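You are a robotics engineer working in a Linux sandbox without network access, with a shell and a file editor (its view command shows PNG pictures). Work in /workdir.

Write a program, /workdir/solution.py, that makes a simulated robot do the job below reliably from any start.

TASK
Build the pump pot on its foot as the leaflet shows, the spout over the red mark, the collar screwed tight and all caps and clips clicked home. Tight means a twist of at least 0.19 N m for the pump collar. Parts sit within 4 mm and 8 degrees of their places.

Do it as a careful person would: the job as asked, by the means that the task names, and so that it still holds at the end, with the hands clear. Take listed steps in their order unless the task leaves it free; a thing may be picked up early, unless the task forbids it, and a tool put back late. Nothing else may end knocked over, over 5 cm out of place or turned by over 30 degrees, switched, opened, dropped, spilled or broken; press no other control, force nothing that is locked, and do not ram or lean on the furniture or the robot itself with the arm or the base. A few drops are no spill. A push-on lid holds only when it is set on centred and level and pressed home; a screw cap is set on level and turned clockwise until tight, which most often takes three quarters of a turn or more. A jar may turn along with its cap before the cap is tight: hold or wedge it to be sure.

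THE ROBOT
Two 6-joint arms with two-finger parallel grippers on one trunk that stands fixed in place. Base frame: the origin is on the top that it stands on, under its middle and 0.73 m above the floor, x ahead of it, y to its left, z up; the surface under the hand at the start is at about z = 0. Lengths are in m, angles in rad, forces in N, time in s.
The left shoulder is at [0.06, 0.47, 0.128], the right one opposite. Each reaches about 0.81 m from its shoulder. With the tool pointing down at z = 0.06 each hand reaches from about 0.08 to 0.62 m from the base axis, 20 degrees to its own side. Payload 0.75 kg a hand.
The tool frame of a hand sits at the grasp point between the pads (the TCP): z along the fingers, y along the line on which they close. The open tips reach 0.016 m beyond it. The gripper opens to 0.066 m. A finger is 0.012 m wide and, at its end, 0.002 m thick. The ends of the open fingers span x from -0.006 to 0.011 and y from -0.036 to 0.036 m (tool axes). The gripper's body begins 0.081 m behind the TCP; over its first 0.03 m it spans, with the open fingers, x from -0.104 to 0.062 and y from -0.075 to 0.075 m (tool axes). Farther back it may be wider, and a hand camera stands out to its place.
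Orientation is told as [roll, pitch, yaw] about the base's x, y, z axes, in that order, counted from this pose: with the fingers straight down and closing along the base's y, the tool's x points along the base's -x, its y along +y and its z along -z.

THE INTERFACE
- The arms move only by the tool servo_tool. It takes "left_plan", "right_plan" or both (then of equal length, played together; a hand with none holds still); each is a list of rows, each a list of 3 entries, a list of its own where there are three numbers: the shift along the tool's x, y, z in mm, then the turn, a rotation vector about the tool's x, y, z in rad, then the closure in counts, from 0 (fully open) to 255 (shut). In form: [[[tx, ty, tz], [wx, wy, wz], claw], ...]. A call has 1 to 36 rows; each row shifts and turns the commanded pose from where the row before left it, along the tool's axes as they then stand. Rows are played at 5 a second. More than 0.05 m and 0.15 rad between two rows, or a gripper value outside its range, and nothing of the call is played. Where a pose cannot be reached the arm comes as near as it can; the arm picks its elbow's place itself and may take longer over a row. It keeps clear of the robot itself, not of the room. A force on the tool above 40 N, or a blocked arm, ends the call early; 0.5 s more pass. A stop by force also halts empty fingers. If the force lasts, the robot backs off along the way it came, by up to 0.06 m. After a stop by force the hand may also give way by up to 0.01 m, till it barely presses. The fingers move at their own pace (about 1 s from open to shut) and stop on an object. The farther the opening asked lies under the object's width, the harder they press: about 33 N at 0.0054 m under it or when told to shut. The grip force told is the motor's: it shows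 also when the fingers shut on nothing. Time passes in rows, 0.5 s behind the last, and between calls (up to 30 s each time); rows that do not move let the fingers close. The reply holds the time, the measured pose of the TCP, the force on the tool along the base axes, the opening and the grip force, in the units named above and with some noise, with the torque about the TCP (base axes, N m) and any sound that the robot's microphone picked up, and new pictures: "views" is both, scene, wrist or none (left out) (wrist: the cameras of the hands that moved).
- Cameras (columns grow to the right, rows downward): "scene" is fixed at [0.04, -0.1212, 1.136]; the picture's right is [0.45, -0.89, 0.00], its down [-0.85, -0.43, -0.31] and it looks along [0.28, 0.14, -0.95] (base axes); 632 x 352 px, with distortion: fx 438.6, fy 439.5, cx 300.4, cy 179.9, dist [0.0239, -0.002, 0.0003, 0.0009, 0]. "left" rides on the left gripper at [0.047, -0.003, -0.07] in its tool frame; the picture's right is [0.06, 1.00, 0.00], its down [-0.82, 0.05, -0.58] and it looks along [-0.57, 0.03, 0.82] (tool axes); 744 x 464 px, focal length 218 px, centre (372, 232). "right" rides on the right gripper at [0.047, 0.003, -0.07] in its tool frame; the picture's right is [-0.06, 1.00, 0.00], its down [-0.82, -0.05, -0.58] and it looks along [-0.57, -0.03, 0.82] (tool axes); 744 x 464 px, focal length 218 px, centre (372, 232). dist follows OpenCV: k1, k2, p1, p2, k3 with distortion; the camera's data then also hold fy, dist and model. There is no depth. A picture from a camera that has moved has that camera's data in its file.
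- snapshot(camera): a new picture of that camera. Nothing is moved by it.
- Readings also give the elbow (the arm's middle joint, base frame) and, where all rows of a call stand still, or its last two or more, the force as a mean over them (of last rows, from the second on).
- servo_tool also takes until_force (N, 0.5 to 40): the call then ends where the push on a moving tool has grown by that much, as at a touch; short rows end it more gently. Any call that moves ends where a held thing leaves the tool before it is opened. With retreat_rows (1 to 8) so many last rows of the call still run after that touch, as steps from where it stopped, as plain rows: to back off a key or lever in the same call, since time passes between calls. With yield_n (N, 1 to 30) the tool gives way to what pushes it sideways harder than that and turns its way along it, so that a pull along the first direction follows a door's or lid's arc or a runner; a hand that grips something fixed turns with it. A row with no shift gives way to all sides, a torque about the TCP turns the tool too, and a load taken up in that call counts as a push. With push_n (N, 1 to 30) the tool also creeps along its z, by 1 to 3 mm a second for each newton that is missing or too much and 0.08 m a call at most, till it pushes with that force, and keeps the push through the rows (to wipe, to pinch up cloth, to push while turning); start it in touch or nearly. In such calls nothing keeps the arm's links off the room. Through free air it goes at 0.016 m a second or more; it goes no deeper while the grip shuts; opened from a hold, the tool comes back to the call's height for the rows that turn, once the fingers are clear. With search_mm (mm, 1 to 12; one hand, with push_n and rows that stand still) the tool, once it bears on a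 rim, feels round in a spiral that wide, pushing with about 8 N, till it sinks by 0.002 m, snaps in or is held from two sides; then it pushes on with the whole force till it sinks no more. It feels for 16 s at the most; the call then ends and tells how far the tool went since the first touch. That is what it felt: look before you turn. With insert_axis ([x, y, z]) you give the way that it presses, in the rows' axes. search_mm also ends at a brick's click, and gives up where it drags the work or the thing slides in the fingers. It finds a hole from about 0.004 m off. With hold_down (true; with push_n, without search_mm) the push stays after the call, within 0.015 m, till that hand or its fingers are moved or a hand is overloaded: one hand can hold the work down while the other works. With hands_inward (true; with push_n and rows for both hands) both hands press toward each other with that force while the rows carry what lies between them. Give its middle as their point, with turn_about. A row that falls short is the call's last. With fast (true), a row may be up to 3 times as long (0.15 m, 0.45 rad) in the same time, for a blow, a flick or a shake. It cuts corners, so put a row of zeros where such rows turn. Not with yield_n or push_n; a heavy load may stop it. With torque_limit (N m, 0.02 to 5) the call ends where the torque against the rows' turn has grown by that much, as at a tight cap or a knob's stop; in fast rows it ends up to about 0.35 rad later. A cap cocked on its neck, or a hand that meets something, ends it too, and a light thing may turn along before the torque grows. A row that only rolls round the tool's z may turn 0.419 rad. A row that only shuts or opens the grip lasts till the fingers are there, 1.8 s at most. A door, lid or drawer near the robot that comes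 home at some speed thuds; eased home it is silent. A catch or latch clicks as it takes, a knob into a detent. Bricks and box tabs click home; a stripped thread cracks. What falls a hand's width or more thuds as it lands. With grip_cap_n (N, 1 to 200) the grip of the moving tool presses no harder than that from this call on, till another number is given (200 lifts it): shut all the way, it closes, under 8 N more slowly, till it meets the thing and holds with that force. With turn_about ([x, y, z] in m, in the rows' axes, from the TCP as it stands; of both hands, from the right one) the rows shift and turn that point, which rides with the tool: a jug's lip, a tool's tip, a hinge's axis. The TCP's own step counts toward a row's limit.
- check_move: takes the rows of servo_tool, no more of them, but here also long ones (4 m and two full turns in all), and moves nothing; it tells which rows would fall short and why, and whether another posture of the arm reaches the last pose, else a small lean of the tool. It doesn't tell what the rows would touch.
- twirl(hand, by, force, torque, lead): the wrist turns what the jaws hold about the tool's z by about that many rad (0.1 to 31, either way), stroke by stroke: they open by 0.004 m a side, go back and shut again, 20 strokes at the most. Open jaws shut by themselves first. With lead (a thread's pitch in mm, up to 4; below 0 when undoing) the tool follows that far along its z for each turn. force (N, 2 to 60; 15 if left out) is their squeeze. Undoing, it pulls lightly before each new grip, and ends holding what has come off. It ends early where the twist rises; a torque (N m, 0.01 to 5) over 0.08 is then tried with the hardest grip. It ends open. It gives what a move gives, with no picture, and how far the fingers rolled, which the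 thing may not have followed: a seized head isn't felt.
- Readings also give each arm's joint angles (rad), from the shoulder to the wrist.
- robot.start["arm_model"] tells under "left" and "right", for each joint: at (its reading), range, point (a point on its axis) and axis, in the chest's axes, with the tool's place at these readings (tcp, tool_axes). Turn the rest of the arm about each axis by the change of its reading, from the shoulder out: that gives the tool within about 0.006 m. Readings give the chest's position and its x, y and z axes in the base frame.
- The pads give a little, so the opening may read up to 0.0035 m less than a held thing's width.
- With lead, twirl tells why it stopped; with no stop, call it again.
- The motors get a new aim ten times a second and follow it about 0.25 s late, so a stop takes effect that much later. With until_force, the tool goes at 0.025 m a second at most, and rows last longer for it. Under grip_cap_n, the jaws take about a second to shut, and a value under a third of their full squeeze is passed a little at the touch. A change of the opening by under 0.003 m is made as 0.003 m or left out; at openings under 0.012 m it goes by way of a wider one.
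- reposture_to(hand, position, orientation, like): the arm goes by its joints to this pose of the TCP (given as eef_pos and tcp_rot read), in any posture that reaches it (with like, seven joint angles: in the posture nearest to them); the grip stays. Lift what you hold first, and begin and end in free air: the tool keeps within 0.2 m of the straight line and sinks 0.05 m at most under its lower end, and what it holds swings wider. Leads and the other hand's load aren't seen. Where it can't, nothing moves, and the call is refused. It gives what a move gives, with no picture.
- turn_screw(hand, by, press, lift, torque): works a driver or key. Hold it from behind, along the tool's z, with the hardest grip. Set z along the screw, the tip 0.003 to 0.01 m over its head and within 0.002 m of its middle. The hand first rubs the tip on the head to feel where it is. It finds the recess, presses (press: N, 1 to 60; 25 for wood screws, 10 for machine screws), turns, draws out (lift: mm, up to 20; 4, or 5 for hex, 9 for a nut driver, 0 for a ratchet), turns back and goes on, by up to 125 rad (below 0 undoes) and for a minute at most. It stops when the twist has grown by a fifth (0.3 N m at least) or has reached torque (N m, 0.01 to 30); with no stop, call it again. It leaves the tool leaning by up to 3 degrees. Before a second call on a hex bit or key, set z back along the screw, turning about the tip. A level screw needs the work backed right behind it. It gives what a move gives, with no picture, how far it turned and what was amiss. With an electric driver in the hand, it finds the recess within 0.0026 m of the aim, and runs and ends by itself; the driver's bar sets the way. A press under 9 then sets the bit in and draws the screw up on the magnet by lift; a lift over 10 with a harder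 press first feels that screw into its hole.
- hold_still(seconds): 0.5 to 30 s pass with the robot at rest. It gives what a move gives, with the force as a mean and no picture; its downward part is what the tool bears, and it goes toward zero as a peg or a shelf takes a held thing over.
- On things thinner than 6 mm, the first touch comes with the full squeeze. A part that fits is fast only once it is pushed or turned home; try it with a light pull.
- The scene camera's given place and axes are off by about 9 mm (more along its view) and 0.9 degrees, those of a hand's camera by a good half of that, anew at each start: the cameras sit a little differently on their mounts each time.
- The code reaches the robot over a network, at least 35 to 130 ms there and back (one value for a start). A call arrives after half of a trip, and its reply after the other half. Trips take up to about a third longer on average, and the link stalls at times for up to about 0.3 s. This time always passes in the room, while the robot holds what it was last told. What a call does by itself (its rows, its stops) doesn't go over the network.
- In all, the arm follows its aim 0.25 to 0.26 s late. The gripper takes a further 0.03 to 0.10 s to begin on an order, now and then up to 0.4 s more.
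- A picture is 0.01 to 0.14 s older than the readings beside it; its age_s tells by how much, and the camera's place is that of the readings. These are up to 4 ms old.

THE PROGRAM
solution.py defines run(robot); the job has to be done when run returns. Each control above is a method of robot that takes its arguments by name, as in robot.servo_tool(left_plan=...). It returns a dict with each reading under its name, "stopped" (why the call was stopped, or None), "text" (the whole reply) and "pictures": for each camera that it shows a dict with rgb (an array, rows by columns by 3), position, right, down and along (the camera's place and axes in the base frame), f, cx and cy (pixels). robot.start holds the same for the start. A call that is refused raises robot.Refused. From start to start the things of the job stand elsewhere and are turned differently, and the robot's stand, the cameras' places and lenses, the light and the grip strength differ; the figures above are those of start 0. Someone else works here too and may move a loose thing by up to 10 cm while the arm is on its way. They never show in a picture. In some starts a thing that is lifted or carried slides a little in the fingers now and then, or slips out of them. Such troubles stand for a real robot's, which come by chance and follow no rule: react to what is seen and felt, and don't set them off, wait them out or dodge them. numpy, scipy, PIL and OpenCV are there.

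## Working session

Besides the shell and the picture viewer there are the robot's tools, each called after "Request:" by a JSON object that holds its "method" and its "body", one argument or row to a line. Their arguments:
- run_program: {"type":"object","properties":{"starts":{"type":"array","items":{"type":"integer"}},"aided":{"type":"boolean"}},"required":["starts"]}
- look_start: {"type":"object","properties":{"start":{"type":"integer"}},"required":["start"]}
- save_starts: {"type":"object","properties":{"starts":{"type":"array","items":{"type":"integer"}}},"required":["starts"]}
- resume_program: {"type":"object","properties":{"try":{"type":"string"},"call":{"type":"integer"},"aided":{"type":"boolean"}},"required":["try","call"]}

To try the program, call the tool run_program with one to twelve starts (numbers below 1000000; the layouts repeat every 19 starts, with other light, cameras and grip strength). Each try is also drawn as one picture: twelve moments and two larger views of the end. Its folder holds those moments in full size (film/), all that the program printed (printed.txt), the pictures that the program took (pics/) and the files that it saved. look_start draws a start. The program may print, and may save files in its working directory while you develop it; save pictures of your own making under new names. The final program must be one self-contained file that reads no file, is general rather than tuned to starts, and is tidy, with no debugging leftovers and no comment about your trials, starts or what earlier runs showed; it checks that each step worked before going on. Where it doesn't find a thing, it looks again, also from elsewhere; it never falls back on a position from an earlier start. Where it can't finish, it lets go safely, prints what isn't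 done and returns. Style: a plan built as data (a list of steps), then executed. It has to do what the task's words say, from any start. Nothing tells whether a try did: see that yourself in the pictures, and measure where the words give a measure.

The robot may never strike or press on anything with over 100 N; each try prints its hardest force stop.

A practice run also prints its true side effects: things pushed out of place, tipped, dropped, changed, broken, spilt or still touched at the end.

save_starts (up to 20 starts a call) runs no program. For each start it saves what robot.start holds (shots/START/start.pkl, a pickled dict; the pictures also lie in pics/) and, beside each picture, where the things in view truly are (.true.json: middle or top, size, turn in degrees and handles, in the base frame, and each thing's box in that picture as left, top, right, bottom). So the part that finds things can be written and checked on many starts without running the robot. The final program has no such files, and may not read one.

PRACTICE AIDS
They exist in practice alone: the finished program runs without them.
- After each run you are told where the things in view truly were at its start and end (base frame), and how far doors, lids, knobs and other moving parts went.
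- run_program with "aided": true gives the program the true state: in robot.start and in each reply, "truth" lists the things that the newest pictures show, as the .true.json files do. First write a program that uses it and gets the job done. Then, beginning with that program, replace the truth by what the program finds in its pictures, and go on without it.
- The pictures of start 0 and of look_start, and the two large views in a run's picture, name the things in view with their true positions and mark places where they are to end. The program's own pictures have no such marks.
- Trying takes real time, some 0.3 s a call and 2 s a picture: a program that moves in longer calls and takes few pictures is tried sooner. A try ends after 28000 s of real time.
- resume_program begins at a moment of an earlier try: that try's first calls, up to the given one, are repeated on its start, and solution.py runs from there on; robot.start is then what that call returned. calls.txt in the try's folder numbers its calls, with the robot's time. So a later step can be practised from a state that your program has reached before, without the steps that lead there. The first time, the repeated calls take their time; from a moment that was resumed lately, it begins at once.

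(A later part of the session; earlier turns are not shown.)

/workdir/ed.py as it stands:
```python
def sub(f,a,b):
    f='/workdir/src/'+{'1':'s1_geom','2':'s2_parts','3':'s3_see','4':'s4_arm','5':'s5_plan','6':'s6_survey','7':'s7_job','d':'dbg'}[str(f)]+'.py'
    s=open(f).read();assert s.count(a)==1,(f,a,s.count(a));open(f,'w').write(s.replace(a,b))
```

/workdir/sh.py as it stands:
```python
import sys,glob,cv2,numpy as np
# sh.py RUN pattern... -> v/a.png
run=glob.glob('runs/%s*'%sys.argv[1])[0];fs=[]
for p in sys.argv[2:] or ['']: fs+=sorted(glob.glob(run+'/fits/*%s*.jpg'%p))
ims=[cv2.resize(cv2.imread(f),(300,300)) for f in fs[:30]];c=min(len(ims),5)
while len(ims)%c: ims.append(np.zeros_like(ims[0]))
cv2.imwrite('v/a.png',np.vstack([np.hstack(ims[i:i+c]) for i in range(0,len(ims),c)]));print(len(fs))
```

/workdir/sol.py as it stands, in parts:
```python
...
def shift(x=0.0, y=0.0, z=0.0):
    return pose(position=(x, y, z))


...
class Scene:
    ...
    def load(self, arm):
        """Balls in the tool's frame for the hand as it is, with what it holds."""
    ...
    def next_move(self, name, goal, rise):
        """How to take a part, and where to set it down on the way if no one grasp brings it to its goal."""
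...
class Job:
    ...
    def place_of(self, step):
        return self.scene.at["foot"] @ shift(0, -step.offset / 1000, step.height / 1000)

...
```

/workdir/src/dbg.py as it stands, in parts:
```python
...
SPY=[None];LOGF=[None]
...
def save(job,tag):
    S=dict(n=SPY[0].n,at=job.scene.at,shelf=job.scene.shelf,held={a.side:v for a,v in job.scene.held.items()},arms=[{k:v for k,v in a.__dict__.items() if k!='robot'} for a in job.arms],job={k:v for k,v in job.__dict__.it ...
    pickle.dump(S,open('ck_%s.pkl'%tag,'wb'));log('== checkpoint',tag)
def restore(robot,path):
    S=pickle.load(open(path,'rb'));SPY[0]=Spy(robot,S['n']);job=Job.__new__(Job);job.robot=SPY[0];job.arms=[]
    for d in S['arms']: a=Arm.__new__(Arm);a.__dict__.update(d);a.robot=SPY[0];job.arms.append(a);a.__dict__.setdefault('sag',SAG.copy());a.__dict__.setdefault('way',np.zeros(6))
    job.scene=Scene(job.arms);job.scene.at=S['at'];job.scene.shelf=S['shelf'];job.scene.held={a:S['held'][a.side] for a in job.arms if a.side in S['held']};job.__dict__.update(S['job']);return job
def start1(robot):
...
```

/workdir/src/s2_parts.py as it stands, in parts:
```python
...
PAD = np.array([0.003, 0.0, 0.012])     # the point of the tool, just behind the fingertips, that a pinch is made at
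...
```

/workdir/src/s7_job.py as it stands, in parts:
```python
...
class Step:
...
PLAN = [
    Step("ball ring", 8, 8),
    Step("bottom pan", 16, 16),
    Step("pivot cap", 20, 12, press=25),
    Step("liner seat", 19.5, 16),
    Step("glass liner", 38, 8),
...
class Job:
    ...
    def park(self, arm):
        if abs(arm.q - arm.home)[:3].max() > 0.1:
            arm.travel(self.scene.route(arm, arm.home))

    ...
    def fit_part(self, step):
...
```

```bash
cd /workdir && python - <<'E'
from ed import sub
sub('d',"lambda r,s,T,point=PAD,**k:str(","lambda r,s,T,point=PAD,*a,**k:str(")
sub('d',"'pump collar':'collar'}","'pump collar':'collar','carrying handle':'handle','handle rest':'handle holder','tube stand':'riser stand'}")
sub(7,'''    Step("riser tube", 55, 117, lift=166, let_go=36),''','''    Step("riser tube", 53, 119, lift=171, let_go=38),''')
sub(7,'''    Step("bellows", 188, 33, let_go=16),
    Step("spring", 188, 33, let_go=11),
    Step("push plate", 216, 8),
    Step("collar", 202, 43, let_go=8),''','''    Step("bellows", 186.5, 37, let_go=20),
    Step("spring", 186.5, 28, lift=37, let_go=12),
    Step("push plate", 214, 9),
    Step("collar", 204, 19, lift=38, let_go=8),''')
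E
grep -n -A22 -m1 "start 1\b\|^1\b" v/all.txt | head -40
cat > m1.py <<'E'
def run(robot):
    job=start1(robot)
    for a in job.arms: job.park(a)
    for k,step in list(enumerate(PLAN))[:11]:
        save(job,k);job.fit_part(step)
    save(job,k+1)
E
./mk m1.py; ls shots/1 shots/1/pics; python -c "
import json;d=json.load(open('shots/1/pics/000_scene.true.json'))
for t in (d if isinstance(d,list) else d.get('things',d)): print(t)"
```

```text
shots/1:
pics
start.pkl

shots/1/pics:
000_left.json
000_left.png
000_left.true.json
000_right.json
000_right.png
000_right.true.json
000_scene.json
000_scene.png
000_scene.true.json
{'name': 'turntable foot', 'centre': [0.312, 0.067, 0.016], 'size': [0.12, 0.132, 0.032], 'yaw': -81.0, 'tilt': 0, 'foot_top_z': [0.0, 0.032], 'box': [266, 177, 314, 227]}
{'name': 'ball ring', 'centre': [0.159, 0.042, 0.004], 'size': [0.056, 0.056, 0.008], 'yaw': 76.0, 'tilt': 0, 'foot_top_z': [0.0, 0.008], 'box': [280, 251, 303, 275]}
{'name': 'bottom pan', 'centre': [0.146, 0.313, 0.014], 'size': [0.117, 0.117, 0.028], 'yaw': 157.0, 'tilt': 0, 'foot_top_z': [0.0, 0.028], 'box': [151, 226, 203, 277]}
{'name': 'liner seat', 'centre': [0.18, 0.169, 0.012], 'size': [0.058, 0.058, 0.023], 'yaw': -67.0, 'tilt': 0, 'foot_top_z': [0.0, 0.023], 'box': [227, 233, 252, 259]}
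{'name': 'wide glass liner', 'centre': [0.363, 0.23, 0.067], 'size': [0.088, 0.088, 0.134], 'yaw': 179.0, 'tilt': 0, 'foot_top_z': [0.0, 0.134], 'box': [207, 143, 246, 187]}
{'name': 'trim band', 'centre': [0.22, 0.516, 0.008], 'size': [0.117, 0.117, 0.016], 'yaw': 157.0, 'tilt': 0, 'foot_top_z': [0.0, 0.016], 'box': [78, 188, 129, 235]}
{'name': 'neck seal', 'centre': [0.166, -0.097, 0.004], 'size': [0.056, 0.056, 0.008], 'yaw': -69.0, 'tilt': 0, 'foot_top_z': [0.0, 0.008], 'box': [338, 256, 361, 280]}
{'name': 'riser tube', 'centre': [0.48, -0.088, 0.017], 'size': [0.047, 0.047, 0.134], 'yaw': -19.0, 'tilt': 83, 'foot_top_z': [-0.019, 0.052]}
{'name': 'pump bellows', 'centre': [0.413, -0.241, 0.014], 'size': [0.049, 0.049, 0.028], 'yaw': 139.0, 'tilt': 0, 'foot_top_z': [0.0, 0.028], 'box': [406, 172, 425, 190]}
{'name': 'pump spring', 'centre': [0.368, -0.056, 0.014], 'size': [0.022, 0.022, 0.027], 'yaw': 47.0, 'tilt': 0, 'foot_top_z': [0.0, 0.027], 'box': [337, 180, 346, 192]}
{'name': 'push plate', 'centre': [0.32, -0.232, 0.014], 'size': [0.049, 0.049, 0.028], 'yaw': -126.0, 'tilt': 0, 'foot_top_z': [0.0, 0.028], 'box': [400, 205, 420, 224]}
{'name': 'pivot cap', 'centre': [0.287, 0.368, 0.008], 'size': [0.018, 0.018, 0.016], 'yaw': -79.0, 'tilt': 0, 'foot_top_z': [0.0, 0.016], 'box': [165, 190, 174, 198]}
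{'name': 'steel jacket', 'centre': [0.409, 0.377, 0.054], 'size': [0.108, 0.108, 0.13], 'yaw': 125.0, 'tilt': 90, 'foot_top_z': [0.0, 0.108], 'box': [150, 128, 204, 175]}
{'name': 'pot shoulder', 'centre': [0.229, -0.375, 0.041], 'size': [0.117, 0.117, 0.082], 'yaw': 137.0, 'tilt': 0, 'foot_top_z': [0.0, 0.082], 'box': [444, 233, 495, 284]}
{'name': 'pouring spout', 'centre': [0.07, -0.072, 0.007], 'size': [0.014, 0.054, 0.02], 'yaw': 136.0, 'tilt': 90, 'foot_top_z': [0.0, 0.014], 'box': [322, 303, 347, 314]}
{'name': 'pump collar', 'centre': [0.253, -0.111, 0.011], 'size': [0.065, 0.065, 0.022], 'yaw': -91.0, 'tilt': 0, 'foot_top_z': [0.0, 0.022], 'box': [346, 221, 373, 247]}
```

Request:
{"method": "run_program", "body": {
  "starts": [1],
  "aided": true
}}

```text
start 1: the program crashed; ended at 2885 s after 2005 calls; force stops 0; side effects: none; picture: runs/019_start1/film.png
truly, at the start (base frame, m): turntable foot middle [0.312, 0.067, 0.016], turned -81.0 degrees; ball ring middle [0.159, 0.042, 0.004], turned 76.0 degrees; bottom pan middle [0.146, 0.313, 0.014], turned 157.0 degrees; liner seat middle [0.18, 0.169, 0.012], turned -67.0 degrees; wide glass liner middle [0.363, 0.23, 0.067], turned 179.0 degrees; trim band middle [0.22, 0.516, 0.008], turned 157.0 degrees; neck seal middle [0.166, -0.097, 0.004], turned -69.0 degrees; riser tube middle [0.48, -0.088, 0.017], turned -19.0 degrees; pump bellows middle [0.413, -0.241, 0.014], turned 139.0 degrees; pump spring middle [0.368, -0.056, 0.014], turned 47.0 degrees; push plate middle [0.32, -0.232, 0.014], turned -126.0 degrees; pivot cap middle [0.287, 0.368, 0.008], turned -79.0 degrees; steel jacket middle [0.409, 0.377, 0.054], turned 125.0 degrees; pot shoulder middle [0.229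, -0.375, 0.041], turned 137.0 degrees; pouring spout middle [0.07, -0.072, 0.007], turned 136.0 degrees; pump collar middle [0.253, -0.111, 0.011], turned -91.0 degrees
truly, at the end (base frame, m): turntable foot middle [0.312, 0.067, 0.016], turned -81.0 degrees; bottom pan middle [0.318, 0.067, 0.03], turned 156.0 degrees; wide glass liner middle [0.318, 0.068, 0.105], turned 159.0 degrees; trim band middle [0.318, 0.067, 0.052], turned 133.0 degrees; riser tube middle [0.19, 0.144, 0.014], turned 11.0 degrees; pump bellows middle [0.413, -0.241, 0.014], turned 139.0 degrees; pump spring middle [0.368, -0.056, 0.014], turned 47.0 degrees; push plate middle [0.32, -0.232, 0.014], turned -126.0 degrees; steel jacket middle [0.318, 0.067, 0.085], turned 135.0 degrees; pot shoulder middle [0.318, 0.068, 0.181], turned -81.0 degrees; pouring spout middle [0.07, -0.072, 0.007], turned 136.0 degrees; pump collar middle [0.253, -0.111, 0.011], turned -91.0 degrees; press cap middle [0.513, -0.413, 0.007], turned -100.0 degrees; carrying handle middle [0.472, 0.099, 0.072], turned -76.0 degrees; handle rest middle [0.472, 0.099, 0.018], turned -76.0 degrees; cracked liner middle [0.368, -0.63, 0.069], turned -90.0 degrees
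Traceback (most recent call last):
  File "solution.py", line 1106, in run
    save(job,k);job.fit_part(step)
                ~~~~~~~~~~~~^^^^^^
  File "solution.py", line 1010, in fit_part
    self.take(step.part, hold)
    ~~~~~~~~~^^^^^^^^^^^^^^^^^
  File "solution.py", line 949, in take
    arm.glide(shift(z=0.04) @ T, 0.25)
    ~~~~~~~~~^^^^^^^^^^^^^^^^^^^^^^^^^
  File "solution.py", line 633, in glide
    self.travel(qs, pace)
    ~~~~~~~~~~~^^^^^^^^^^
  File "solution.py", line 613, in travel
    self.play(aims)
    ~~~~~~~~~^^^^^^
  File "solution.py", line 1069, in play
    r=_play(s,aims,**k)
  File "solution.py", line 595, in play
    raise Trouble(f"the {self.side} arm was stopped: {reply['stopped']}")
<run_path>.Trouble: the left arm was stopped: stopped in row 8 (left hand): the held thing left the tool; the commanded pose is now the measured one
```

```bash
cd /workdir; grep -v "   at " runs/019_start1/log.txt | cut -c1-190 | grep -v "^.\{0,14\}settle" | head -150; grep -c . runs/019_start1/log.txt
```

```text
[2 11] == checkpoint 0
[2 11] next_move ball ring left w56 cost 1.4 pitch 0 stop None
[3 12] jaws left 65.9
[6 23] fit ball ring m0.79 n294 moved [-0.3 -0.   0. ]° [-0.1  0.  -0.5]mm mid [158.9  42.    3.5] tilt 0.3 true [159.  42.   4.] 0 76.0
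[14 32] jaws left 54.3
[16 34] fit ball ring m0.75 n419 moved [ 0.4 -0.4 -0. ]° [0.4 0.2 0.3]mm mid [158.4  44.2  43.3] tilt 0.7 true [158.  44.  44.] 0 76.0
[18 39] fit ball ring m0.81 n415 moved [-0.1  0.4  0. ]° [ 0.  -0.  -0.3]mm mid [315.6  66.   36.9] tilt 0.4 true [315.  66.  37.] 1 99.0
[29 48] lower [ 0.7 -0.1 -0.7] F [-0.3 -0.3 16.6]
[31 50] jaws left 62.4
[33 53] fit ball ring m0.82 n249 moved [-0.8 -0.2 -0. ]° [ 0.9  0.  -0.7]mm mid [318.8  68.   11.3] tilt 0.8 true [318.  68.  12.] 0 99.0
[33 53] == checkpoint 1
[33 53] next_move bottom pan left w3 cost 1.2 pitch 0 stop None
[34 55] jaws left 20.9
[36 59] fit bottom pan m0.66 n707 moved [ 0.2 -0.3 -0. ]° [ 0.6 -0.1 -0.9]mm mid [146.6 312.9  13.1] tilt 0.4 true [146. 313.  14.] 0 157.0
[44 68] jaws left 2.9
[46 72] fit bottom pan m0.65 n520 moved [-0.5 -0.1  1.5]° [ 1.1  0.6 -0.5]mm mid [144.  314.5  55.5] tilt 1.1 true [144. 314.  56.] 1 154.0
[48 78] fit bottom pan m0.67 n522 moved [-0.2  0.1 -0. ]° [-0.   0.  -0.1]mm mid [317.6  68.1  54.1] tilt 1.0 true [317.  68.  55.] 1 158.0
[60 88] lower [ 1.9 -0.1 -3.1] F [ 2.5  0.2 14.4]
[62 89] jaws left 11.3
[64 92] fit bottom pan m0.64 n661 moved [ 0.5 -0.4  0. ]° [ 0.4 -0.2 -0.7]mm mid [318.4  67.8  29.3] tilt 0.6 true [318.  68.  30.] 0 156.0
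[64 92] == checkpoint 2
[64 92] next_move pivot cap left w18 cost 1.4 pitch 15 stop None
[65 94] jaws left 36.3
[67 101] fit pivot cap m0.84 n94 moved [-0.3  0.2  0. ]° [-0.6  0.6 -1. ]mm mid [286.4 368.6   7. ] tilt 0.4 true [287. 368.   8.] 0 -79.0
[72 108] jaws left 16.8
[74 111] fit pivot cap m0.88 n113 moved [ 0.1  1.  -0. ]° [-0.1  0.1  0.6]mm mid [287.9 368.6  48.5] tilt 0.9 true [288. 368.  50.] 0 -79.0
[76 119] fit pivot cap m0.86 n113 moved [ 0.2  0.2 -0. ]° [ 0.1 -0.  -0. ]mm mid [318.9  69.4  50.7] tilt 0.9 true [319.  69.  52.] 1 -156.0
[91 131] lower [ 0.5 -0.1 -0. ] F [-1.9  5.3  6.3]
[94 133]   >> heard: snap
[94 133] lower [ 0.2  0.5 -0.9] F [-1.5  4.1  9.6]
[96 135] jaws left 24.8
[98 138] fit pivot cap m0.78 n95 moved [ 0.5  0.7 -0. ]° [ 0.2  0.3 -1.3]mm mid [318.2  68.2  26.7] tilt 0.8 true [318.  68.  28.] 0 -156.0
[98 138] == checkpoint 3
[98 138] next_move liner seat left w58 cost 1.4 pitch 0 stop None
[99 140] jaws left 65.4
[101 143] fit liner seat m0.90 n201 moved [-0.4 -0.   0. ]° [-0.2 -0.1 -1. ]mm mid [179.8 168.9  10.4] tilt 0.4 true [180. 169.  12.] 0 -67.0
[111 153] jaws left 56.1
[113 156] fit liner seat m0.76 n303 moved [ 0.1 -0.6 -0. ]° [-0.9 -0.1  1.2]mm mid [179.2 170.4  50.2] tilt 0.7 true [179. 171.  52.] 0 -68.0
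[115 161] fit liner seat m0.75 n294 moved [ 0.  -1.7  0. ]° [-0.4 -0.   0.6]mm mid [317.6  68.   58.5] tilt 1.5 true [317.  69.  61.] 1 -52.0
[129 173] lower [ 0.5 -0.4 -2.3] F [ 1.2 -0.3 15.2]
[131 175] jaws left 65.9
[133 178] fit liner seat m0.91 n170 moved [-0.8  0.4  0. ]° [ 0.1  0.6 -0.7]mm mid [318.   68.5  30.2] tilt 0.9 true [318.  68.  32.] 0 -51.0
[133 178] == checkpoint 4
[133 178] next_move glass liner left w42 cost 1.2 pitch 15 stop None
[134 179] jaws left 60.1
[136 184] fit glass liner m0.66 n363 moved [-0.2 -0.2  0. ]° [ 0.4  0.3 -1.2]mm mid [363.4 230.3  65.6] tilt 0.3 true [363. 230.  67.] 0 179.0
[143 192] jaws left 40.9
[145 195] fit glass liner m0.58 n451 moved [-0.2  0.1 -0. ]° [-0.1 -1.3  0. ]mm mid [360.8 232.5 104.7] tilt 0.4 true [361. 232. 106.] 1 178.0
[147 201] fit glass liner m0.64 n451 moved [-0.1  0.1  0. ]° [-0.1 -0.1 -0.1]mm mid [319.4  67.2 123.6] tilt 0.9 true [319.  67. 125.] 1 159.0
[162 213] lower [ 0.7 -1.  -1.1] F [ 0.1 -0.4  9.2]
[164 215] jaws left 48.9
[166 218] fit glass liner m0.71 n363 moved [-0.4 -0.  -0. ]° [ 0.4 -0.2 -1.9]mm mid [318.3  67.7 102.9] tilt 0.4 true [318.  68. 105.] 0 158.0
[166 218] == checkpoint 5
[166 218] next_move steel jacket left w3 cost 3.4 pitch 0 stop None
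[167 220] jaws left 20.9
[170 230] fit steel jacket m0.78 n402 moved [ 0.  -0.  -0.5]° [ 0.6  0.3 -1.3]mm mid [409.6 377.3  52.7] tilt 90.0 true [409. 377.  54.] 90 125.0
[175 236] jaws left 2.9
[177 239] fit steel jacket m0.77 n453 moved [ 0.2 -0.  -0.3]° [-0.2  0.   0.1]mm mid [408.4 376.1  95. ] tilt 89.9 true [408. 376.  96.] 90 121.0
[180 254] fit steel jacket m0.63 n459 moved [-1.   1.2 -0.7]° [-0.6  0.1  3.4]mm mid [316.8  67.9 243.9] tilt 1.7 true [316.  67. 245.] 178 135.0
[198 274] lower [ 0.9 -0.2 -0.6] F [-0.5 -1.  14.4]
[200 276] jaws left 10.6
[202 279] fit steel jacket m0.74 n286 moved [ 0.1  0.2 -0. ]° [ 0.7 -0.1 -1.1]mm mid [318.6  67.8  84.4] tilt 0.2 true [318.  68.  86.] 180 134.0
[202 279] == checkpoint 6
[202 279] next_move trim band left w3 cost 1.2 pitch 0 stop None
[203 280] jaws left 20.6
[205 287] fit trim band m0.63 n537 moved [ 0.4 -0.3  0. ]° [-1.2 -0.4  0. ]mm mid [218.8 515.6   8. ] tilt 0.5 true [220. 516.   8.] 0 157.0
[215 297] jaws left 2.7
[217 301] fit trim band m0.37 n544 moved [ 0.8 -5.8 -1.1]° [-1.1 -0.2  2.1]mm mid [220.6 518.2  48.7] tilt 6.6 true [222. 519.  46.] 24 155.0
[220 311] fit trim band m0.40 n553 moved [-0.5 -1.3 -0.5]° [-0.3  0.2  0.5]mm mid [318.8  66.1 172.3] tilt 2.8 true [317.  65. 177.] 18 126.0
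[228 318] lower [1.3 0.7 4.4] F [ 1.  -0.8  3.2]
[237 326] lower [ 0.5 -0.2 -0.1] F [ 3.1 -3.2  1.7]
[239 328] jaws left 10.5
[241 331] fit trim band m0.81 n81 moved [-0.9 -0.2  0. ]° [-0.1  0.4 -3.4]mm mid [317.8  68.3  48.6] tilt 0.9 true [318.  67.  52.] 0 132.0
[241 331] == checkpoint 7
[241 331] next_move neck seal left w3 cost 2.0 pitch 15 stop None
[242 332] jaws left 20.4
[244 339] fit neck seal m0.75 n318 moved [ 0.1  0.4 -0. ]° [-0.   0.8 -0.2]mm mid [166.  -96.2   3.8] tilt 0.4 true [166. -97.   4.] 0 -69.0
[250 346] jaws left 5.2
[252 349] fit neck seal m0.77 n341 moved [ 0.1 -0.2  0.7]° [ 1.2  0.2 -0.6]mm mid [166.7 -95.2  40.8] tilt 0.6 true [166. -96.  41.] 1 -72.0
[254 355] fit neck seal m0.79 n337 moved [ 0.1  0.2 -0. ]° [-0.   0.   0.1]mm mid [316.8  66.9 196.3] tilt 0.6 true [317.  66. 197.] 1 -53.0
[262 362] lower [ 0.6  0.3 -0.8] F [-1.5  2.7  3.3]
[264 363] jaws left 12.7
[266 366] fit neck seal m0.81 n218 moved [-1.2  0.4 -0. ]° [ 0.2  0.7 -1.2]mm mid [318.2  68.7 154.8] tilt 1.3 true [318.  68. 154.] 0 -51.0
[266 366] == checkpoint 8
[266 366] next_move shoulder right w56 cost 2.4 pitch 45 stop None
[268 374] jaws right 65.9
[270 382] fit shoulder m0.72 n756 moved [ 0.2 -0.1 -0.3]° [0.4 0.3 0.1]mm mid [ 229.4 -374.7   41.2] tilt 0.2 true [ 229. -375.   41.] 0 137.0
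[277 390] jaws right 56.1
[279 393] fit shoulder m0.62 n825 moved [ 0.2 -0.3 -0.3]° [ 0.4 -0.1  0.3]mm mid [ 228.1 -374.5   80.9] tilt 0.6 true [ 228. -375.   81.] 1 136.0
[282 404] fit shoulder m0.64 n836 moved [-0.5  2.3  0.7]° [-0.9 -0.1  1.7]mm mid [316.5  70.9 220.2] tilt 1.7 true [316.  71. 220.] 2 -82.0
[297 416] lower [ 1.4  0.2 -0.2] F [ 0.   1.2 10.7]
[304 421]   >> heard: snap
[304 421] lower [ 1.  -0.7 -1.2] F [ 0.6  2.7 22.7]
[306 423] jaws right 64.1
[308 426] fit shoulder m0.72 n674 moved [-0.2  0.  -0. ]° [ 0.1 -0.5 -1.7]mm mid [318.   67.4 180.4] tilt 0.2 true [318.  68. 181.] 0 -81.0
[308 426] == checkpoint 9
[308 426] next_move riser tube right w47 cost 2.0 pitch 45 stop [269.4 189.4]
[309 429] jaws right 64.1
[312 439] fit riser tube m0.73 n178 moved [-0.2  0.1 -0.2]° [-0.4 -0.8  0.1]mm mid [479.4 -89.4  16. ] tilt 82.9 true [480. -88.  17.] 83 -19.0
[319 448] jaws right 44.9
[321 451] fit riser tube m0.85 n155 moved [-0.2 -0.1 -0. ]° [-1.4  0.4  0.5]mm mid [478.1 -90.5  49.6] tilt 82.1 true [478. -89.  51.] 83 -19.0
[324 464] fit riser tube m0.84 n158 moved [-0.  -0.2 -0. ]° [0.1 0.  0. ]mm mid [229.6 140.7  51.5] tilt 82.0 true [230. 142.  52.] 82 -37.0
[337 475] lower [1.  0.8 0.9] F [-0.6 -6.   6. ]
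[339 476] jaws right 52.9
[341 480] fit riser tube m0.78 n167 moved [-0.4  0.3 -0.3]° [0.9 2.3 0.5]mm mid [229.1 140.5  14. ] tilt 80.3 true [230. 142.  14.] 81 -37.0
[341 480] next_move riser tube left w47 cost 1.6 pitch 45 stop [240.  146.8]
[344 494] jaws left 64.5
[347 507] fit riser tube m0.70 n241 moved [ 0.2 -0.2  0. ]° [ 0.9  1.  -0.5]mm mid [230.  141.5  13.5] tilt 80.6 true [230. 142.  14.] 81 -37.0
[352 514] jaws left 44.9
[354 517] fit riser tube m0.77 n316 moved [ 0.3  0.  -0. ]° [0.5 0.5 0. ]mm mid [231.3 142.4  54.5] tilt 80.7 true [231. 143.  55.] 81 -37.0
[357 532] fit riser tube m0.86 n316 moved [-0.   0.1  0. ]° [ 0.   0.  -0.1]mm mid [294.1 183.6  50.6] tilt 80.4 true [294. 183.  51.] 80 124.0
[366 540] lower [ 1.  -2.1  0.7] F [ 0.6  0.9 17.5]
[368 542] jaws left 52.9
[370 545] fit riser tube m0.80 n244 moved [-0.2 -0.1  1.3]° [ 0.1 -1.1  0.3]mm mid [294.2 182.8  13.8] tilt 80.8 true [294. 182.  14.] 81 124.0
[370 545] next_move riser tube left w47 cost 1.7 pitch 45 stop [241.9 142.7]
[371 548] jaws left 65.0
[373 550] fit riser tube m0.73 n245 moved [ 0.1 -0.1  0.7]° [ 0.6 -0.8 -0.2]mm mid [294.8 182.   13.6] tilt 80.7 true [294. 182.  14.] 81 124.0
[381 559] jaws left 44.9
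[383 562] fit riser tube m0.87 n318 moved [-0.6  0.   0.4]° [ 0.1 -0.4 -0.2]mm mid [294.  183.   50.5] tilt 80.8 true [293. 182.  51.] 81 124.0
[387 580] fit riser tube m0.80 n317 moved [ 0.1 -0.1 -0. ]° [-0.1  0.   0.1]mm mid [179.3 146.6  47.1] tilt 81.5 true [180. 146.  48.] 82 -95.0
[396 588] lower [ 0.5 -2.3  1.1] F [-0.8  0.8 13.9]
[398 590] jaws left 53.1
[400 594] fit riser tube m0.76 n249 moved [-0.   0.3 -0.2]° [ 0.9 -1.8 -0.4]mm mid [177.3 145.   13.1] tilt 80.5 true [178. 144.  14.] 81 -96.0
[400 594] next_move riser tube left w47 cost 1.7 pitch 45 stop [187.8 118. ]
[401 596] jaws left 65.0
[403 598] fit riser tube m0.79 n244 moved [-0.  -0.1 -0.1]° [ 0.  -0.5  0. ]mm mid [177.3 144.5  13.1] tilt 80.6 true [178. 144.  14.] 81 -96.0
[409 605] jaws left 44.9
[411 608] fit riser tube m0.83 n315 moved [-0.2  0.1  0.1]° [ 0.3 -0.6 -0.4]mm mid [179.1 146.2  53.1] tilt 81.0 true [180. 146.  54.] 81 -96.0
[413 611] fit riser tube m0.81 n315 moved [ 0. -0. -0.]° [ 0. -0. -0.]mm mid [124.9 128.3  46.4] tilt 81.0 true [125. 128.  47.] 81 -101.0
[419 617] lower [ 0.5 -1.8  0.9] F [-3.3  2.3 17.9]
[421 619] jaws left 52.9
[423 622] fit riser tube m0.74 n249 moved [-0.1  0.1 -0.5]° [ 0.9 -2.1  0.2]mm mid [123.9 125.9  13.7] tilt 80.7 true [124. 126.  14.] 81 -101.0
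[423 622] next_move riser tube left w47 cost 1.7 pitch 45 stop [ 87.9 148.8]
[424 624] jaws left 65.0
[426 626] fit riser tube m0.74 n248 moved [0. 0. 0.]° [0.1 0.1 0. ]mm mid [124.  126.   13.7] tilt 80.7 true [124. 126.  14.] 81 -101.0
[432 634] jaws left 44.9
[434 637] fit riser tube m0.80 n319 moved [ 0.1  0.  -0. ]° [ 0. -0.  0.]mm mid [123.6 126.4  54.5] tilt 80.6 true [124. 126.  55.] 81 -101.0
[438 655] fit riser tube m0.87 n319 moved [-0.1  0.   0. ]° [-0. -0. -0.]mm mid [137.9 188.5  54.2] tilt 80.9 true [137. 188.  55.] 81 130.0
[447 664] lower [ 1.6 -3.3  0.7] F [ 1.1  2.  18.9]
[449 666] jaws left 52.9
[451 669] fit riser tube m0.78 n252 moved [ 0.1 -0.3  0.8]° [ 1.8 -3.9 -0.4]mm mid [138.8 188.4  13.1] tilt 80.5 true [138. 188.  14.] 81 130.0
[451 669] next_move riser tube left w47 cost 1.6 pitch 45 stop [261.3 260.5]
[452 672] jaws left 65.0
[454 673] fit riser tube m0.77 n244 moved [-0.1  0.1  0. ]° [0.  0.  0.1]mm mid [138.8 188.5  13.2] tilt 80.6 true [138. 188.  14.] 81 130.0
[459 680] jaws left 44.9
[461 683] fit riser tube m0.86 n322 moved [-0.1  0.2  0.2]° [ 0.3  0.6 -0.2]mm mid [138.4 188.5  57. ] tilt 80.8 true [138. 188.  58.] 81 131.0
[464 699] fit riser tube m0.73 n324 moved [-0.  -0.1 -0. ]° [-0.1 -0.   0.1]mm mid [225.  208.5  45.9] tilt 81.9 true [225. 209.  47.] 82 -36.0
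[475 708] lower [-0.9 -0.   0.2] F [-1.4 -1.7 14. ]
[477 710] jaws left 52.9
[479 714] fit riser tube m0.78 n251 moved [-0.2  0.2  0. ]° [-0.3 -0.3 -0.4]mm mid [223.1 206.5  13.1] tilt 80.5 true [223. 207.  14.] 81 -37.0
1311
```

View /workdir/runs/019_start1/film.png

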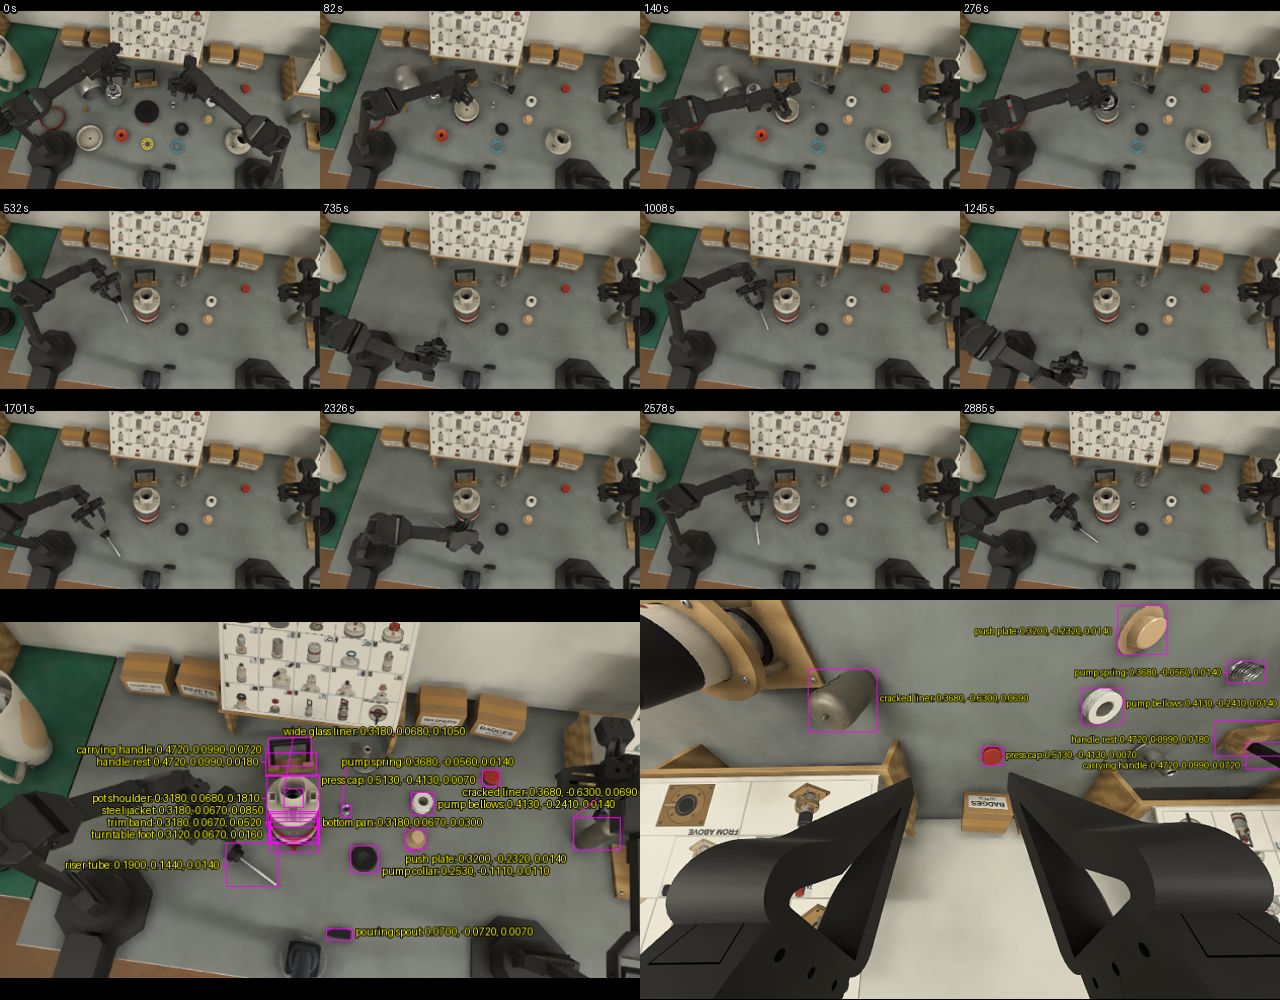

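```bash
cd /workdir && python - <<'E'
import json,glob,collections
C=collections.defaultdict(dict)
for f in sorted(glob.glob('shots/*/pics/*.true.json')):
    n=int(f.split('/')[1]);d=json.load(open(f))
    for t in d: C[t['name']][n]=t
for k,v in C.items():
    print(k,len(v),set(tuple(t['size']) for t in v.values()))
    if 'liner' in k and 'seat' not in k and 'wide' not in k or len(v)<12:
        for n,t in sorted(v.items()): print('    ',n,t['centre'],t['yaw'],t['tilt'])
E
python sh.py 019 trimband; ls runs/019_start1/ | head -40; ls shots
```

```text
4
calls.txt
ck_0.pkl
ck_1.pkl
ck_2.pkl
ck_3.pkl
ck_4.pkl
ck_5.pkl
ck_6.pkl
ck_7.pkl
ck_8.pkl
ck_9.pkl
film
film.png
fits
log.txt
pics
printed.txt
solution.py
0
1
10
11
12
13
14
15
16
17
18
2
3
4
5
6
7
8
9Traceback (most recent call last):
  File "<stdin>", line 5, in <module>
TypeError: string indices must be integers, not 'str'
```

View /workdir/v/a.png

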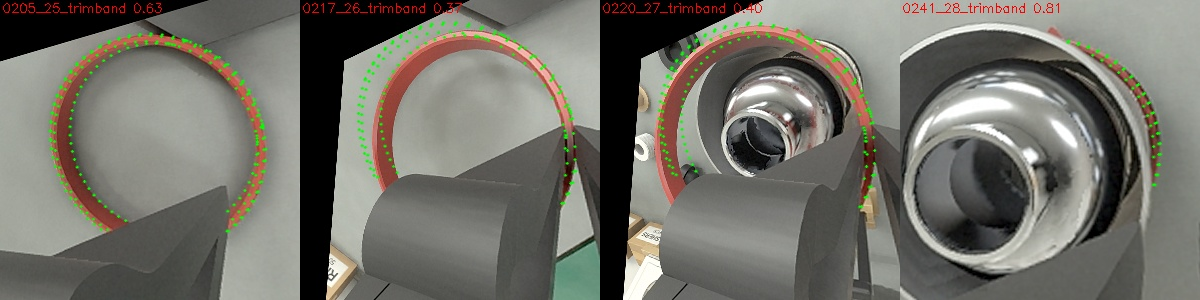

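```bash
cd /workdir && python - <<'E'
import json,glob,collections
C=collections.defaultdict(dict)
for f in sorted(glob.glob('shots/*/pics/*.true.json')):
    n=int(f.split('/')[1]);d=json.load(open(f))
    if isinstance(d,dict): d=d['things']
    for t in d: C[t['name']][n]=t
for k,v in C.items():
    print(k,len(v),set(tuple(t['size']) for t in v.values()))
    if 'liner' in k and 'seat' not in k and 'wide' not in k or len(v)<10:
        for n,t in sorted(v.items()): print('    ',n,t['centre'],t['yaw'],t['tilt'])
E
head -c 1500 v/all.txt
```

```text
turntable foot 19 {(0.12, 0.132, 0.032)}
ball ring 19 {(0.056, 0.056, 0.008)}
bottom pan 19 {(0.117, 0.117, 0.028)}
liner seat 19 {(0.058, 0.058, 0.023)}
wide glass liner 19 {(0.088, 0.088, 0.134)}
trim band 19 {(0.117, 0.117, 0.016)}
neck seal 19 {(0.056, 0.056, 0.008)}
riser tube 19 {(0.047, 0.047, 0.134)}
pump bellows 19 {(0.049, 0.049, 0.028)}
pump spring 19 {(0.022, 0.022, 0.027)}
push plate 19 {(0.049, 0.049, 0.028)}
pivot cap 19 {(0.018, 0.018, 0.016)}
steel jacket 19 {(0.108, 0.108, 0.13)}
pot shoulder 19 {(0.117, 0.117, 0.082)}
pouring spout 19 {(0.014, 0.054, 0.02)}
pump collar 19 {(0.065, 0.065, 0.022)}
dict_keys(['stopped', 'text', 'clock', 'left_eef_pos', 'left_tcp_rot', 'left_force', 'left_ft_torque', 'left_width', 'left_gripper_force', 'left_joint angles', 'left_elbow', 'right_eef_pos', 'right_tcp_rot', 'right_force', 'right_ft_torque', 'right_width', 'right_gripper_force', 'right_joint angles', 'right_elbow', 'chest position', 'chest axes', 'pictures', 'arm_model'])
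turntable foot 19
    0 [0.263, 0.023, 0.016] [0.12, 0.132, 0.032] -89.0 0 [0.0, 0.032] 
    1 [0.312, 0.067, 0.016] [0.12, 0.132, 0.032] -81.0 0 [0.0, 0.032] 
    2 [0.253, 0.091, 0.016] [0.12, 0.132, 0.032] -14.0 0 [0.0, 0.032] 
    3 [0.345, 0.061, 0.016] [0.12, 0.132, 0.032] -87.0 0 [0.0, 0.032] 
    4 [0.306, 0.064, 0.016] [0.12, 0.132, 0.032] -171.0 0 [0.0, 0.032] 
    5 [0.309, 0.025, 0.016] [0.12, 0.132, 0.032] -92.0 0 [0.0, 0.032] 
    6 [0.317, 0.06, 0.016] [0.12, 0.132, 0.032] -90.0 0 [0.0, 0.032] 
    7 [0.344, 0.195, 0.016] [0.12, 0.132, 0.032] 76.0 0 [0.0, 0.032] 
    8 [0.349, -0.029, 0.016] [0.12, 0.132, 0.032] -1.0 0 [0.0, 0.032] 
    9 [0.295, 0.113, 0.016] [0.12, 0.132, 0.032] -93.0 0 [0.0, 0.032] 
    10 [0.316, 0.006, 0.016] [0.12, 0.132, 0.032] -88.0 0 [0.0, 0.032] 
    11 [0.343, -0.028, 0.016] [0.12, 0.132, 0.032] -77.0 0 [0.0, 0.032] 
    12 [0.331, 0.076, 0.016] [0.12, 0.132, 0.032] -174.0 0 [0.0, 0.032] 
    13 [0.248, -0.066, 0.016] [0.12, 0.132, 0.032] -68.0 0 [0.0, 0.032] 
    14 [0.324, 0.069, 0.016] [0.12, 0.132, 0.032] -83.0 0 [0.0, 0.032] 
    15 [0.278, -0.044, 0.016] [0.12
```

```bash
cd /workdir && python - <<'E'
import cv2,numpy as np
for b in range(0,19,6):
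    ims=[]
    for n in range(b,min(b+6,19)):
        im=cv2.imread(f'shots/{n}/pics/000_scene.png');im=(255*(im/255.)**.75).astype('uint8');im=cv2.resize(im,(790,440),interpolation=cv2.INTER_CUBIC);cv2.putText(im,str(n),(5,25),0,.9,(0,0,255),2);ims.append(im)
    while len(ims)<6: ims.append(0*ims[0])
    cv2.imwrite(f'v/sc{b//6}.png',np.vstack([np.hstack(ims[i:i+2]) for i in (0,2,4)]))
E
ls runs/019_start1/film runs/019_start1/pics | head -40
```

```text
runs/019_start1/film:
00_0s.png
01_82s.png
02_140s.png
03_276s.png
04_532s.png
05_735s.png
06_1008s.png
07_1245s.png
08_1701s.png
09_2326s.png
10_2578s.png
11_2885s.png

runs/019_start1/pics:
000_left.json
000_left.png
000_right.json
000_right.png
000_scene.json
000_scene.png
008_left.json
008_left.png
020_left.json
020_left.png
023_left.json
023_left.png
040_left.json
040_left.png
044_left.json
044_left.png
056_left.json
056_left.png
059_left.json
059_left.png
077_left.json
077_left.png
082_left.json
082_left.png
090_left.json
```

View /workdir/v/sc0.png

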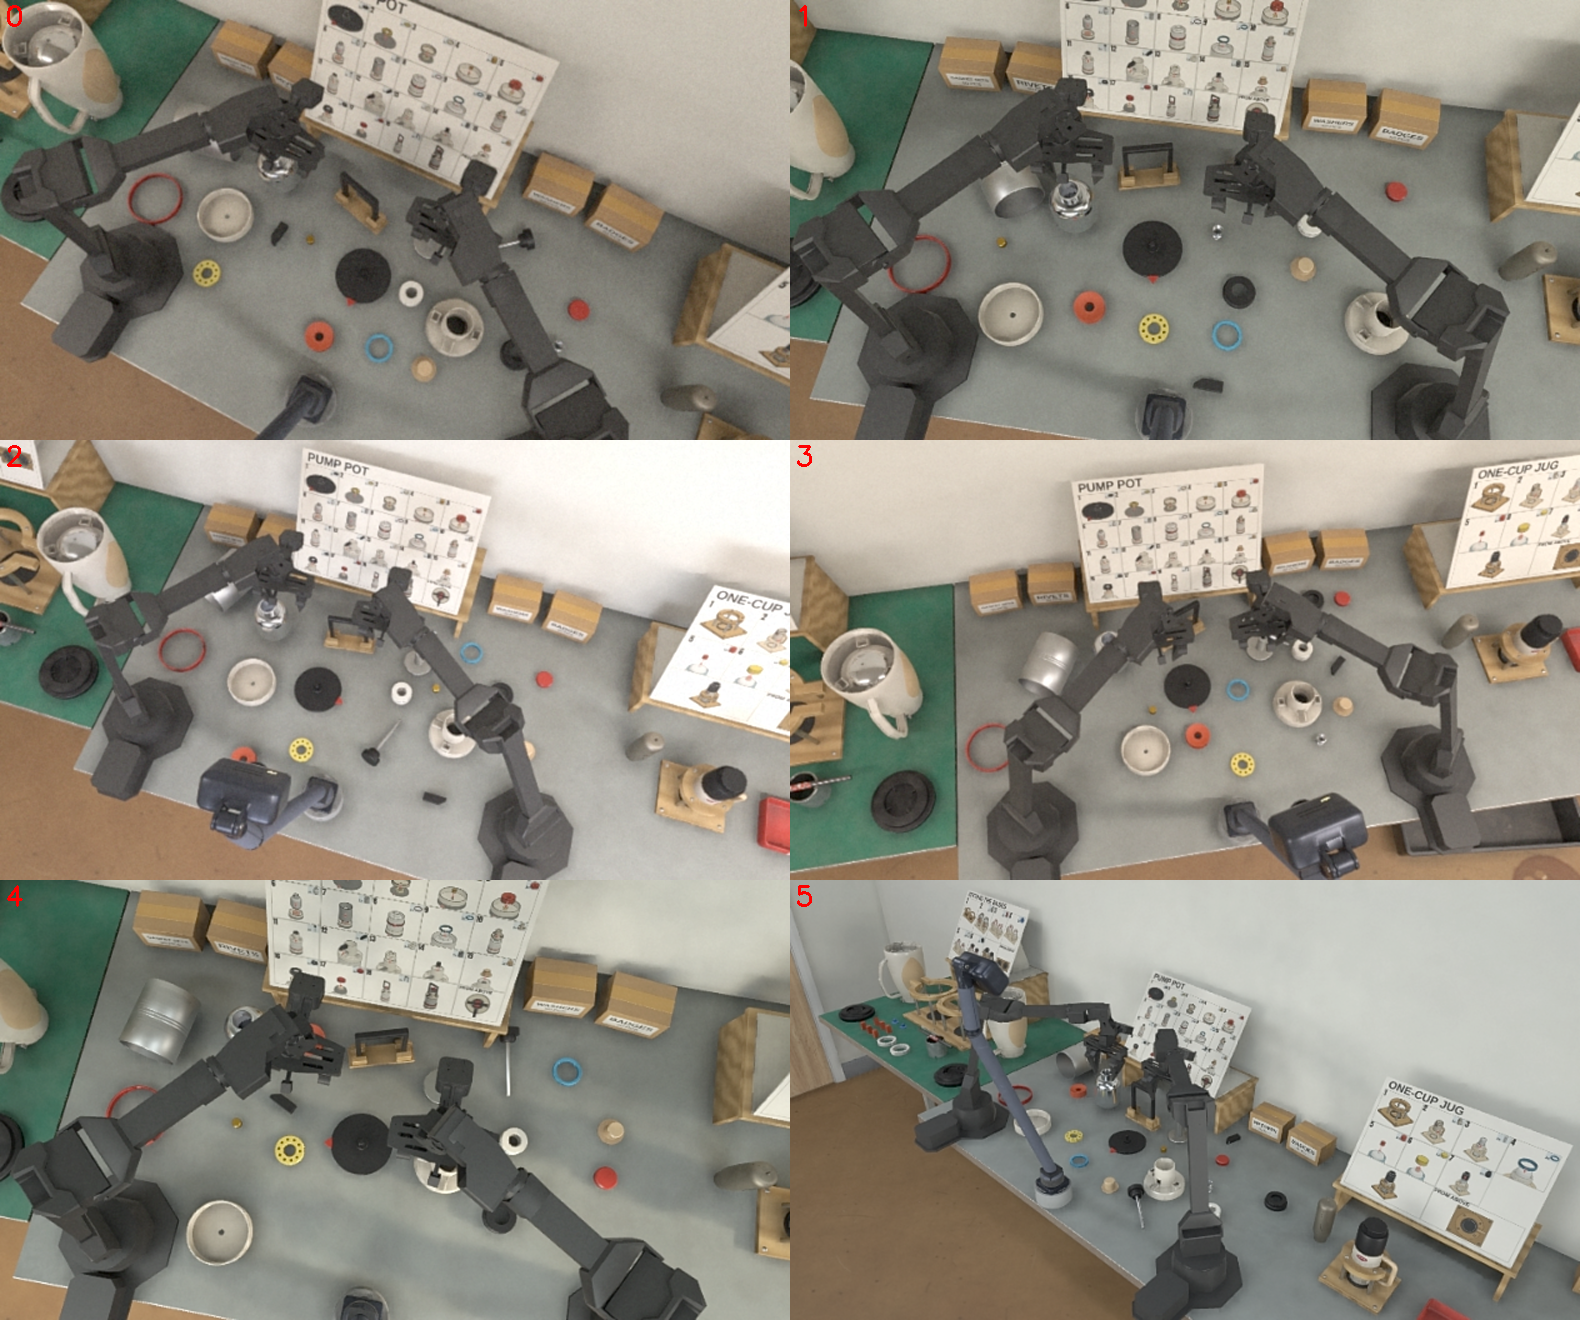

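```bash
cd /workdir && python - <<'E'
from ed import sub
sub('d',"d=getattr(s.r,k)(**kw);s.n+=1;","assert s.clock<LIMIT[0],'dev time limit';d=getattr(s.r,k)(**kw);s.n+=1;")
sub('d',"SPY=[None];","LIMIT=[1500];SPY=[None];")
sub(7,'lift=171, let_go=38','lift=171, let_go=52')
E
cat > m1.py <<'E'
def run(robot):
    job=restore(robot,'/workdir/runs/019_start1/ck_9.pkl');LIMIT[0]=SPY[0].clock+420
    for k,step in list(enumerate(PLAN))[9:14]:
        job.fit_part(step);save(job,k+1)
E
./mk m1.py; cat src/s[0-9]*.py src/dbg.py > sol.py; cat > t3.py <<'E'
from sol import *
class R: start={'clock':0}
job=restore(R,'/workdir/runs/019_start1/ck_9.pkl');LOGF[0]=None
import time
for step in PLAN[9:]:
    goal, entry, let_go = job.place_of(step), step.entry / 1000, step.let_go / 1000
    lift = max(step.lift / 1000, entry);t=time.time()
    h,s=job.scene.next_move(step.part, shift(z=let_go) @ goal, lift - let_go + 0.015);print(time.time()-t)
    job.scene.at[step.part]=goal
E
python t3.py
```

```text
Traceback (most recent call last):
  File "/workdir/t3.py", line 3, in <module>
    job=restore(R,'/workdir/runs/019_start1/ck_9.pkl');LOGF[0]=None
  File "/workdir/sol.py", line 1084, in restore
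    S=pickle.load(open(path,'rb'));SPY[0]=Spy(robot,S['n']);job=Job.__new__(Job);job.robot=SPY[0];job.arms=[]
                                          ~~~^^^^^^^^^^^^^^
  File "/workdir/sol.py", line 1021, in __init__
    def __init__(s,r,n=0): LOGF[0]=open('log.txt','w');s.r=r;s.start=r.start;s.Refused=r.Refused;s.n=n;s.clock=r.start.get('clock',0);s.truth={};s.note(r.start)
                                                                                       ^^^^^^^^^
AttributeError: type object 'R' has no attribute 'Refused'
```

```bash
cd /workdir && sed -i "s/class R: start={'clock':0}/class R: start={'clock':0};Refused=KeyError/" t3.py && python t3.py
```

```text
[308 0] next_move riser tube right w47 cost 3.0 pitch 60 stop None
0.17225289344787598
[308 0] next_move spout right w53 cost 2.8 pitch 38 stop [123. -81.]
1.4889049530029297
[308 0] next_move bellows right w49 cost 2.4 pitch 30 stop None
0.15816807746887207
[308 0] next_move spring right w22 cost 3.2 pitch 30 stop None
0.1269369125366211
[308 0] next_move push plate right w30 cost 2.2 pitch 45 stop None
0.15875673294067383
[308 0] next_move collar left w56 cost 2.0 pitch 15 stop None
0.17636966705322266
[308 0] next_move press cap right w42 cost 2.9 pitch 45 stop None
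0.1023709774017334
[308 0] next_move handle left w12 cost 1.6 pitch 30 stop None
0.040847063064575195
```

Request:
{"method": "resume_program", "body": {
  "try": "019_start1",
  "call": 308,
  "aided": true
}}

```text
start 1: the program crashed; ended at 535 s after 73 calls; force stops 0; side effects: pp spout is still touched; picture: runs/020_start1/film.png
truly, at the start (base frame, m): turntable foot middle [0.312, 0.067, 0.016], turned -81.0 degrees; ball ring middle [0.159, 0.042, 0.004], turned 76.0 degrees; bottom pan middle [0.146, 0.313, 0.014], turned 157.0 degrees; liner seat middle [0.18, 0.169, 0.012], turned -67.0 degrees; wide glass liner middle [0.363, 0.23, 0.067], turned 179.0 degrees; trim band middle [0.22, 0.516, 0.008], turned 157.0 degrees; neck seal middle [0.166, -0.097, 0.004], turned -69.0 degrees; riser tube middle [0.48, -0.088, 0.017], turned -19.0 degrees; pump bellows middle [0.413, -0.241, 0.014], turned 139.0 degrees; pump spring middle [0.368, -0.056, 0.014], turned 47.0 degrees; push plate middle [0.32, -0.232, 0.014], turned -126.0 degrees; pivot cap middle [0.287, 0.368, 0.008], turned -79.0 degrees; steel jacket middle [0.409, 0.377, 0.054], turned 125.0 degrees; pot shoulder middle [0.229, -0.375, 0.041], turned 137.0 degrees; pouring spout middle [0.07, -0.072, 0.007], turned 136.0 degrees; pump collar middle [0.253, -0.111, 0.011], turned -91.0 degrees
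truly, at the end (base frame, m): turntable foot middle [0.312, 0.067, 0.016], turned -81.0 degrees; bottom pan middle [0.318, 0.067, 0.03], turned 156.0 degrees; wide glass liner middle [0.318, 0.068, 0.105], turned 159.0 degrees; trim band middle [0.318, 0.067, 0.052], turned 133.0 degrees; riser tube middle [0.318, 0.068, 0.119], turned 167.0 degrees; pump bellows middle [0.413, -0.241, 0.014], turned 139.0 degrees; pump spring middle [0.368, -0.056, 0.014], turned 47.0 degrees; push plate middle [0.32, -0.232, 0.014], turned -126.0 degrees; pivot cap middle [0.318, 0.068, 0.028], turned -156.0 degrees; steel jacket middle [0.318, 0.067, 0.085], turned 135.0 degrees; pot shoulder middle [0.318, 0.068, 0.181], turned -81.0 degrees; pouring spout middle [0.071, -0.073, 0.046], turned 86.0 degrees; pump collar middle [0.253, -0.111, 0.011], turned -91.0 degrees; press cap middle [0.513, -0.413, 0.007], turned -100.0 degrees; carrying handle middle [0.472, 0.099, 0.072], turned -76.0 degrees; lidless vacuum jug middle [0.398, 0.767, 0.121], turned -172.0 degrees
Traceback (most recent call last):
  File "solution.py", line 1105, in run
    job.fit_part(step);save(job,k+1)
    ~~~~~~~~~~~~^^^^^^
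  File "solution.py", line 1013, in fit_part
    self.set_down(hold.arm, stop, 0.004, 0.02)
    ~~~~~~~~~~~~~^^^^^^^^^^^^^^^^^^^^^^^^^^^^^
  File "solution.py", line 981, in set_down
    goal = self.aim_at(arm, shift(z=let_go) @ goal, lift - let_go + 0.015)
  File "solution.py", line 960, in aim_at
    raise Trouble(f"the hand has no room to set the {name} down")
<run_path>.Trouble: the hand has no room to set the spout down
```

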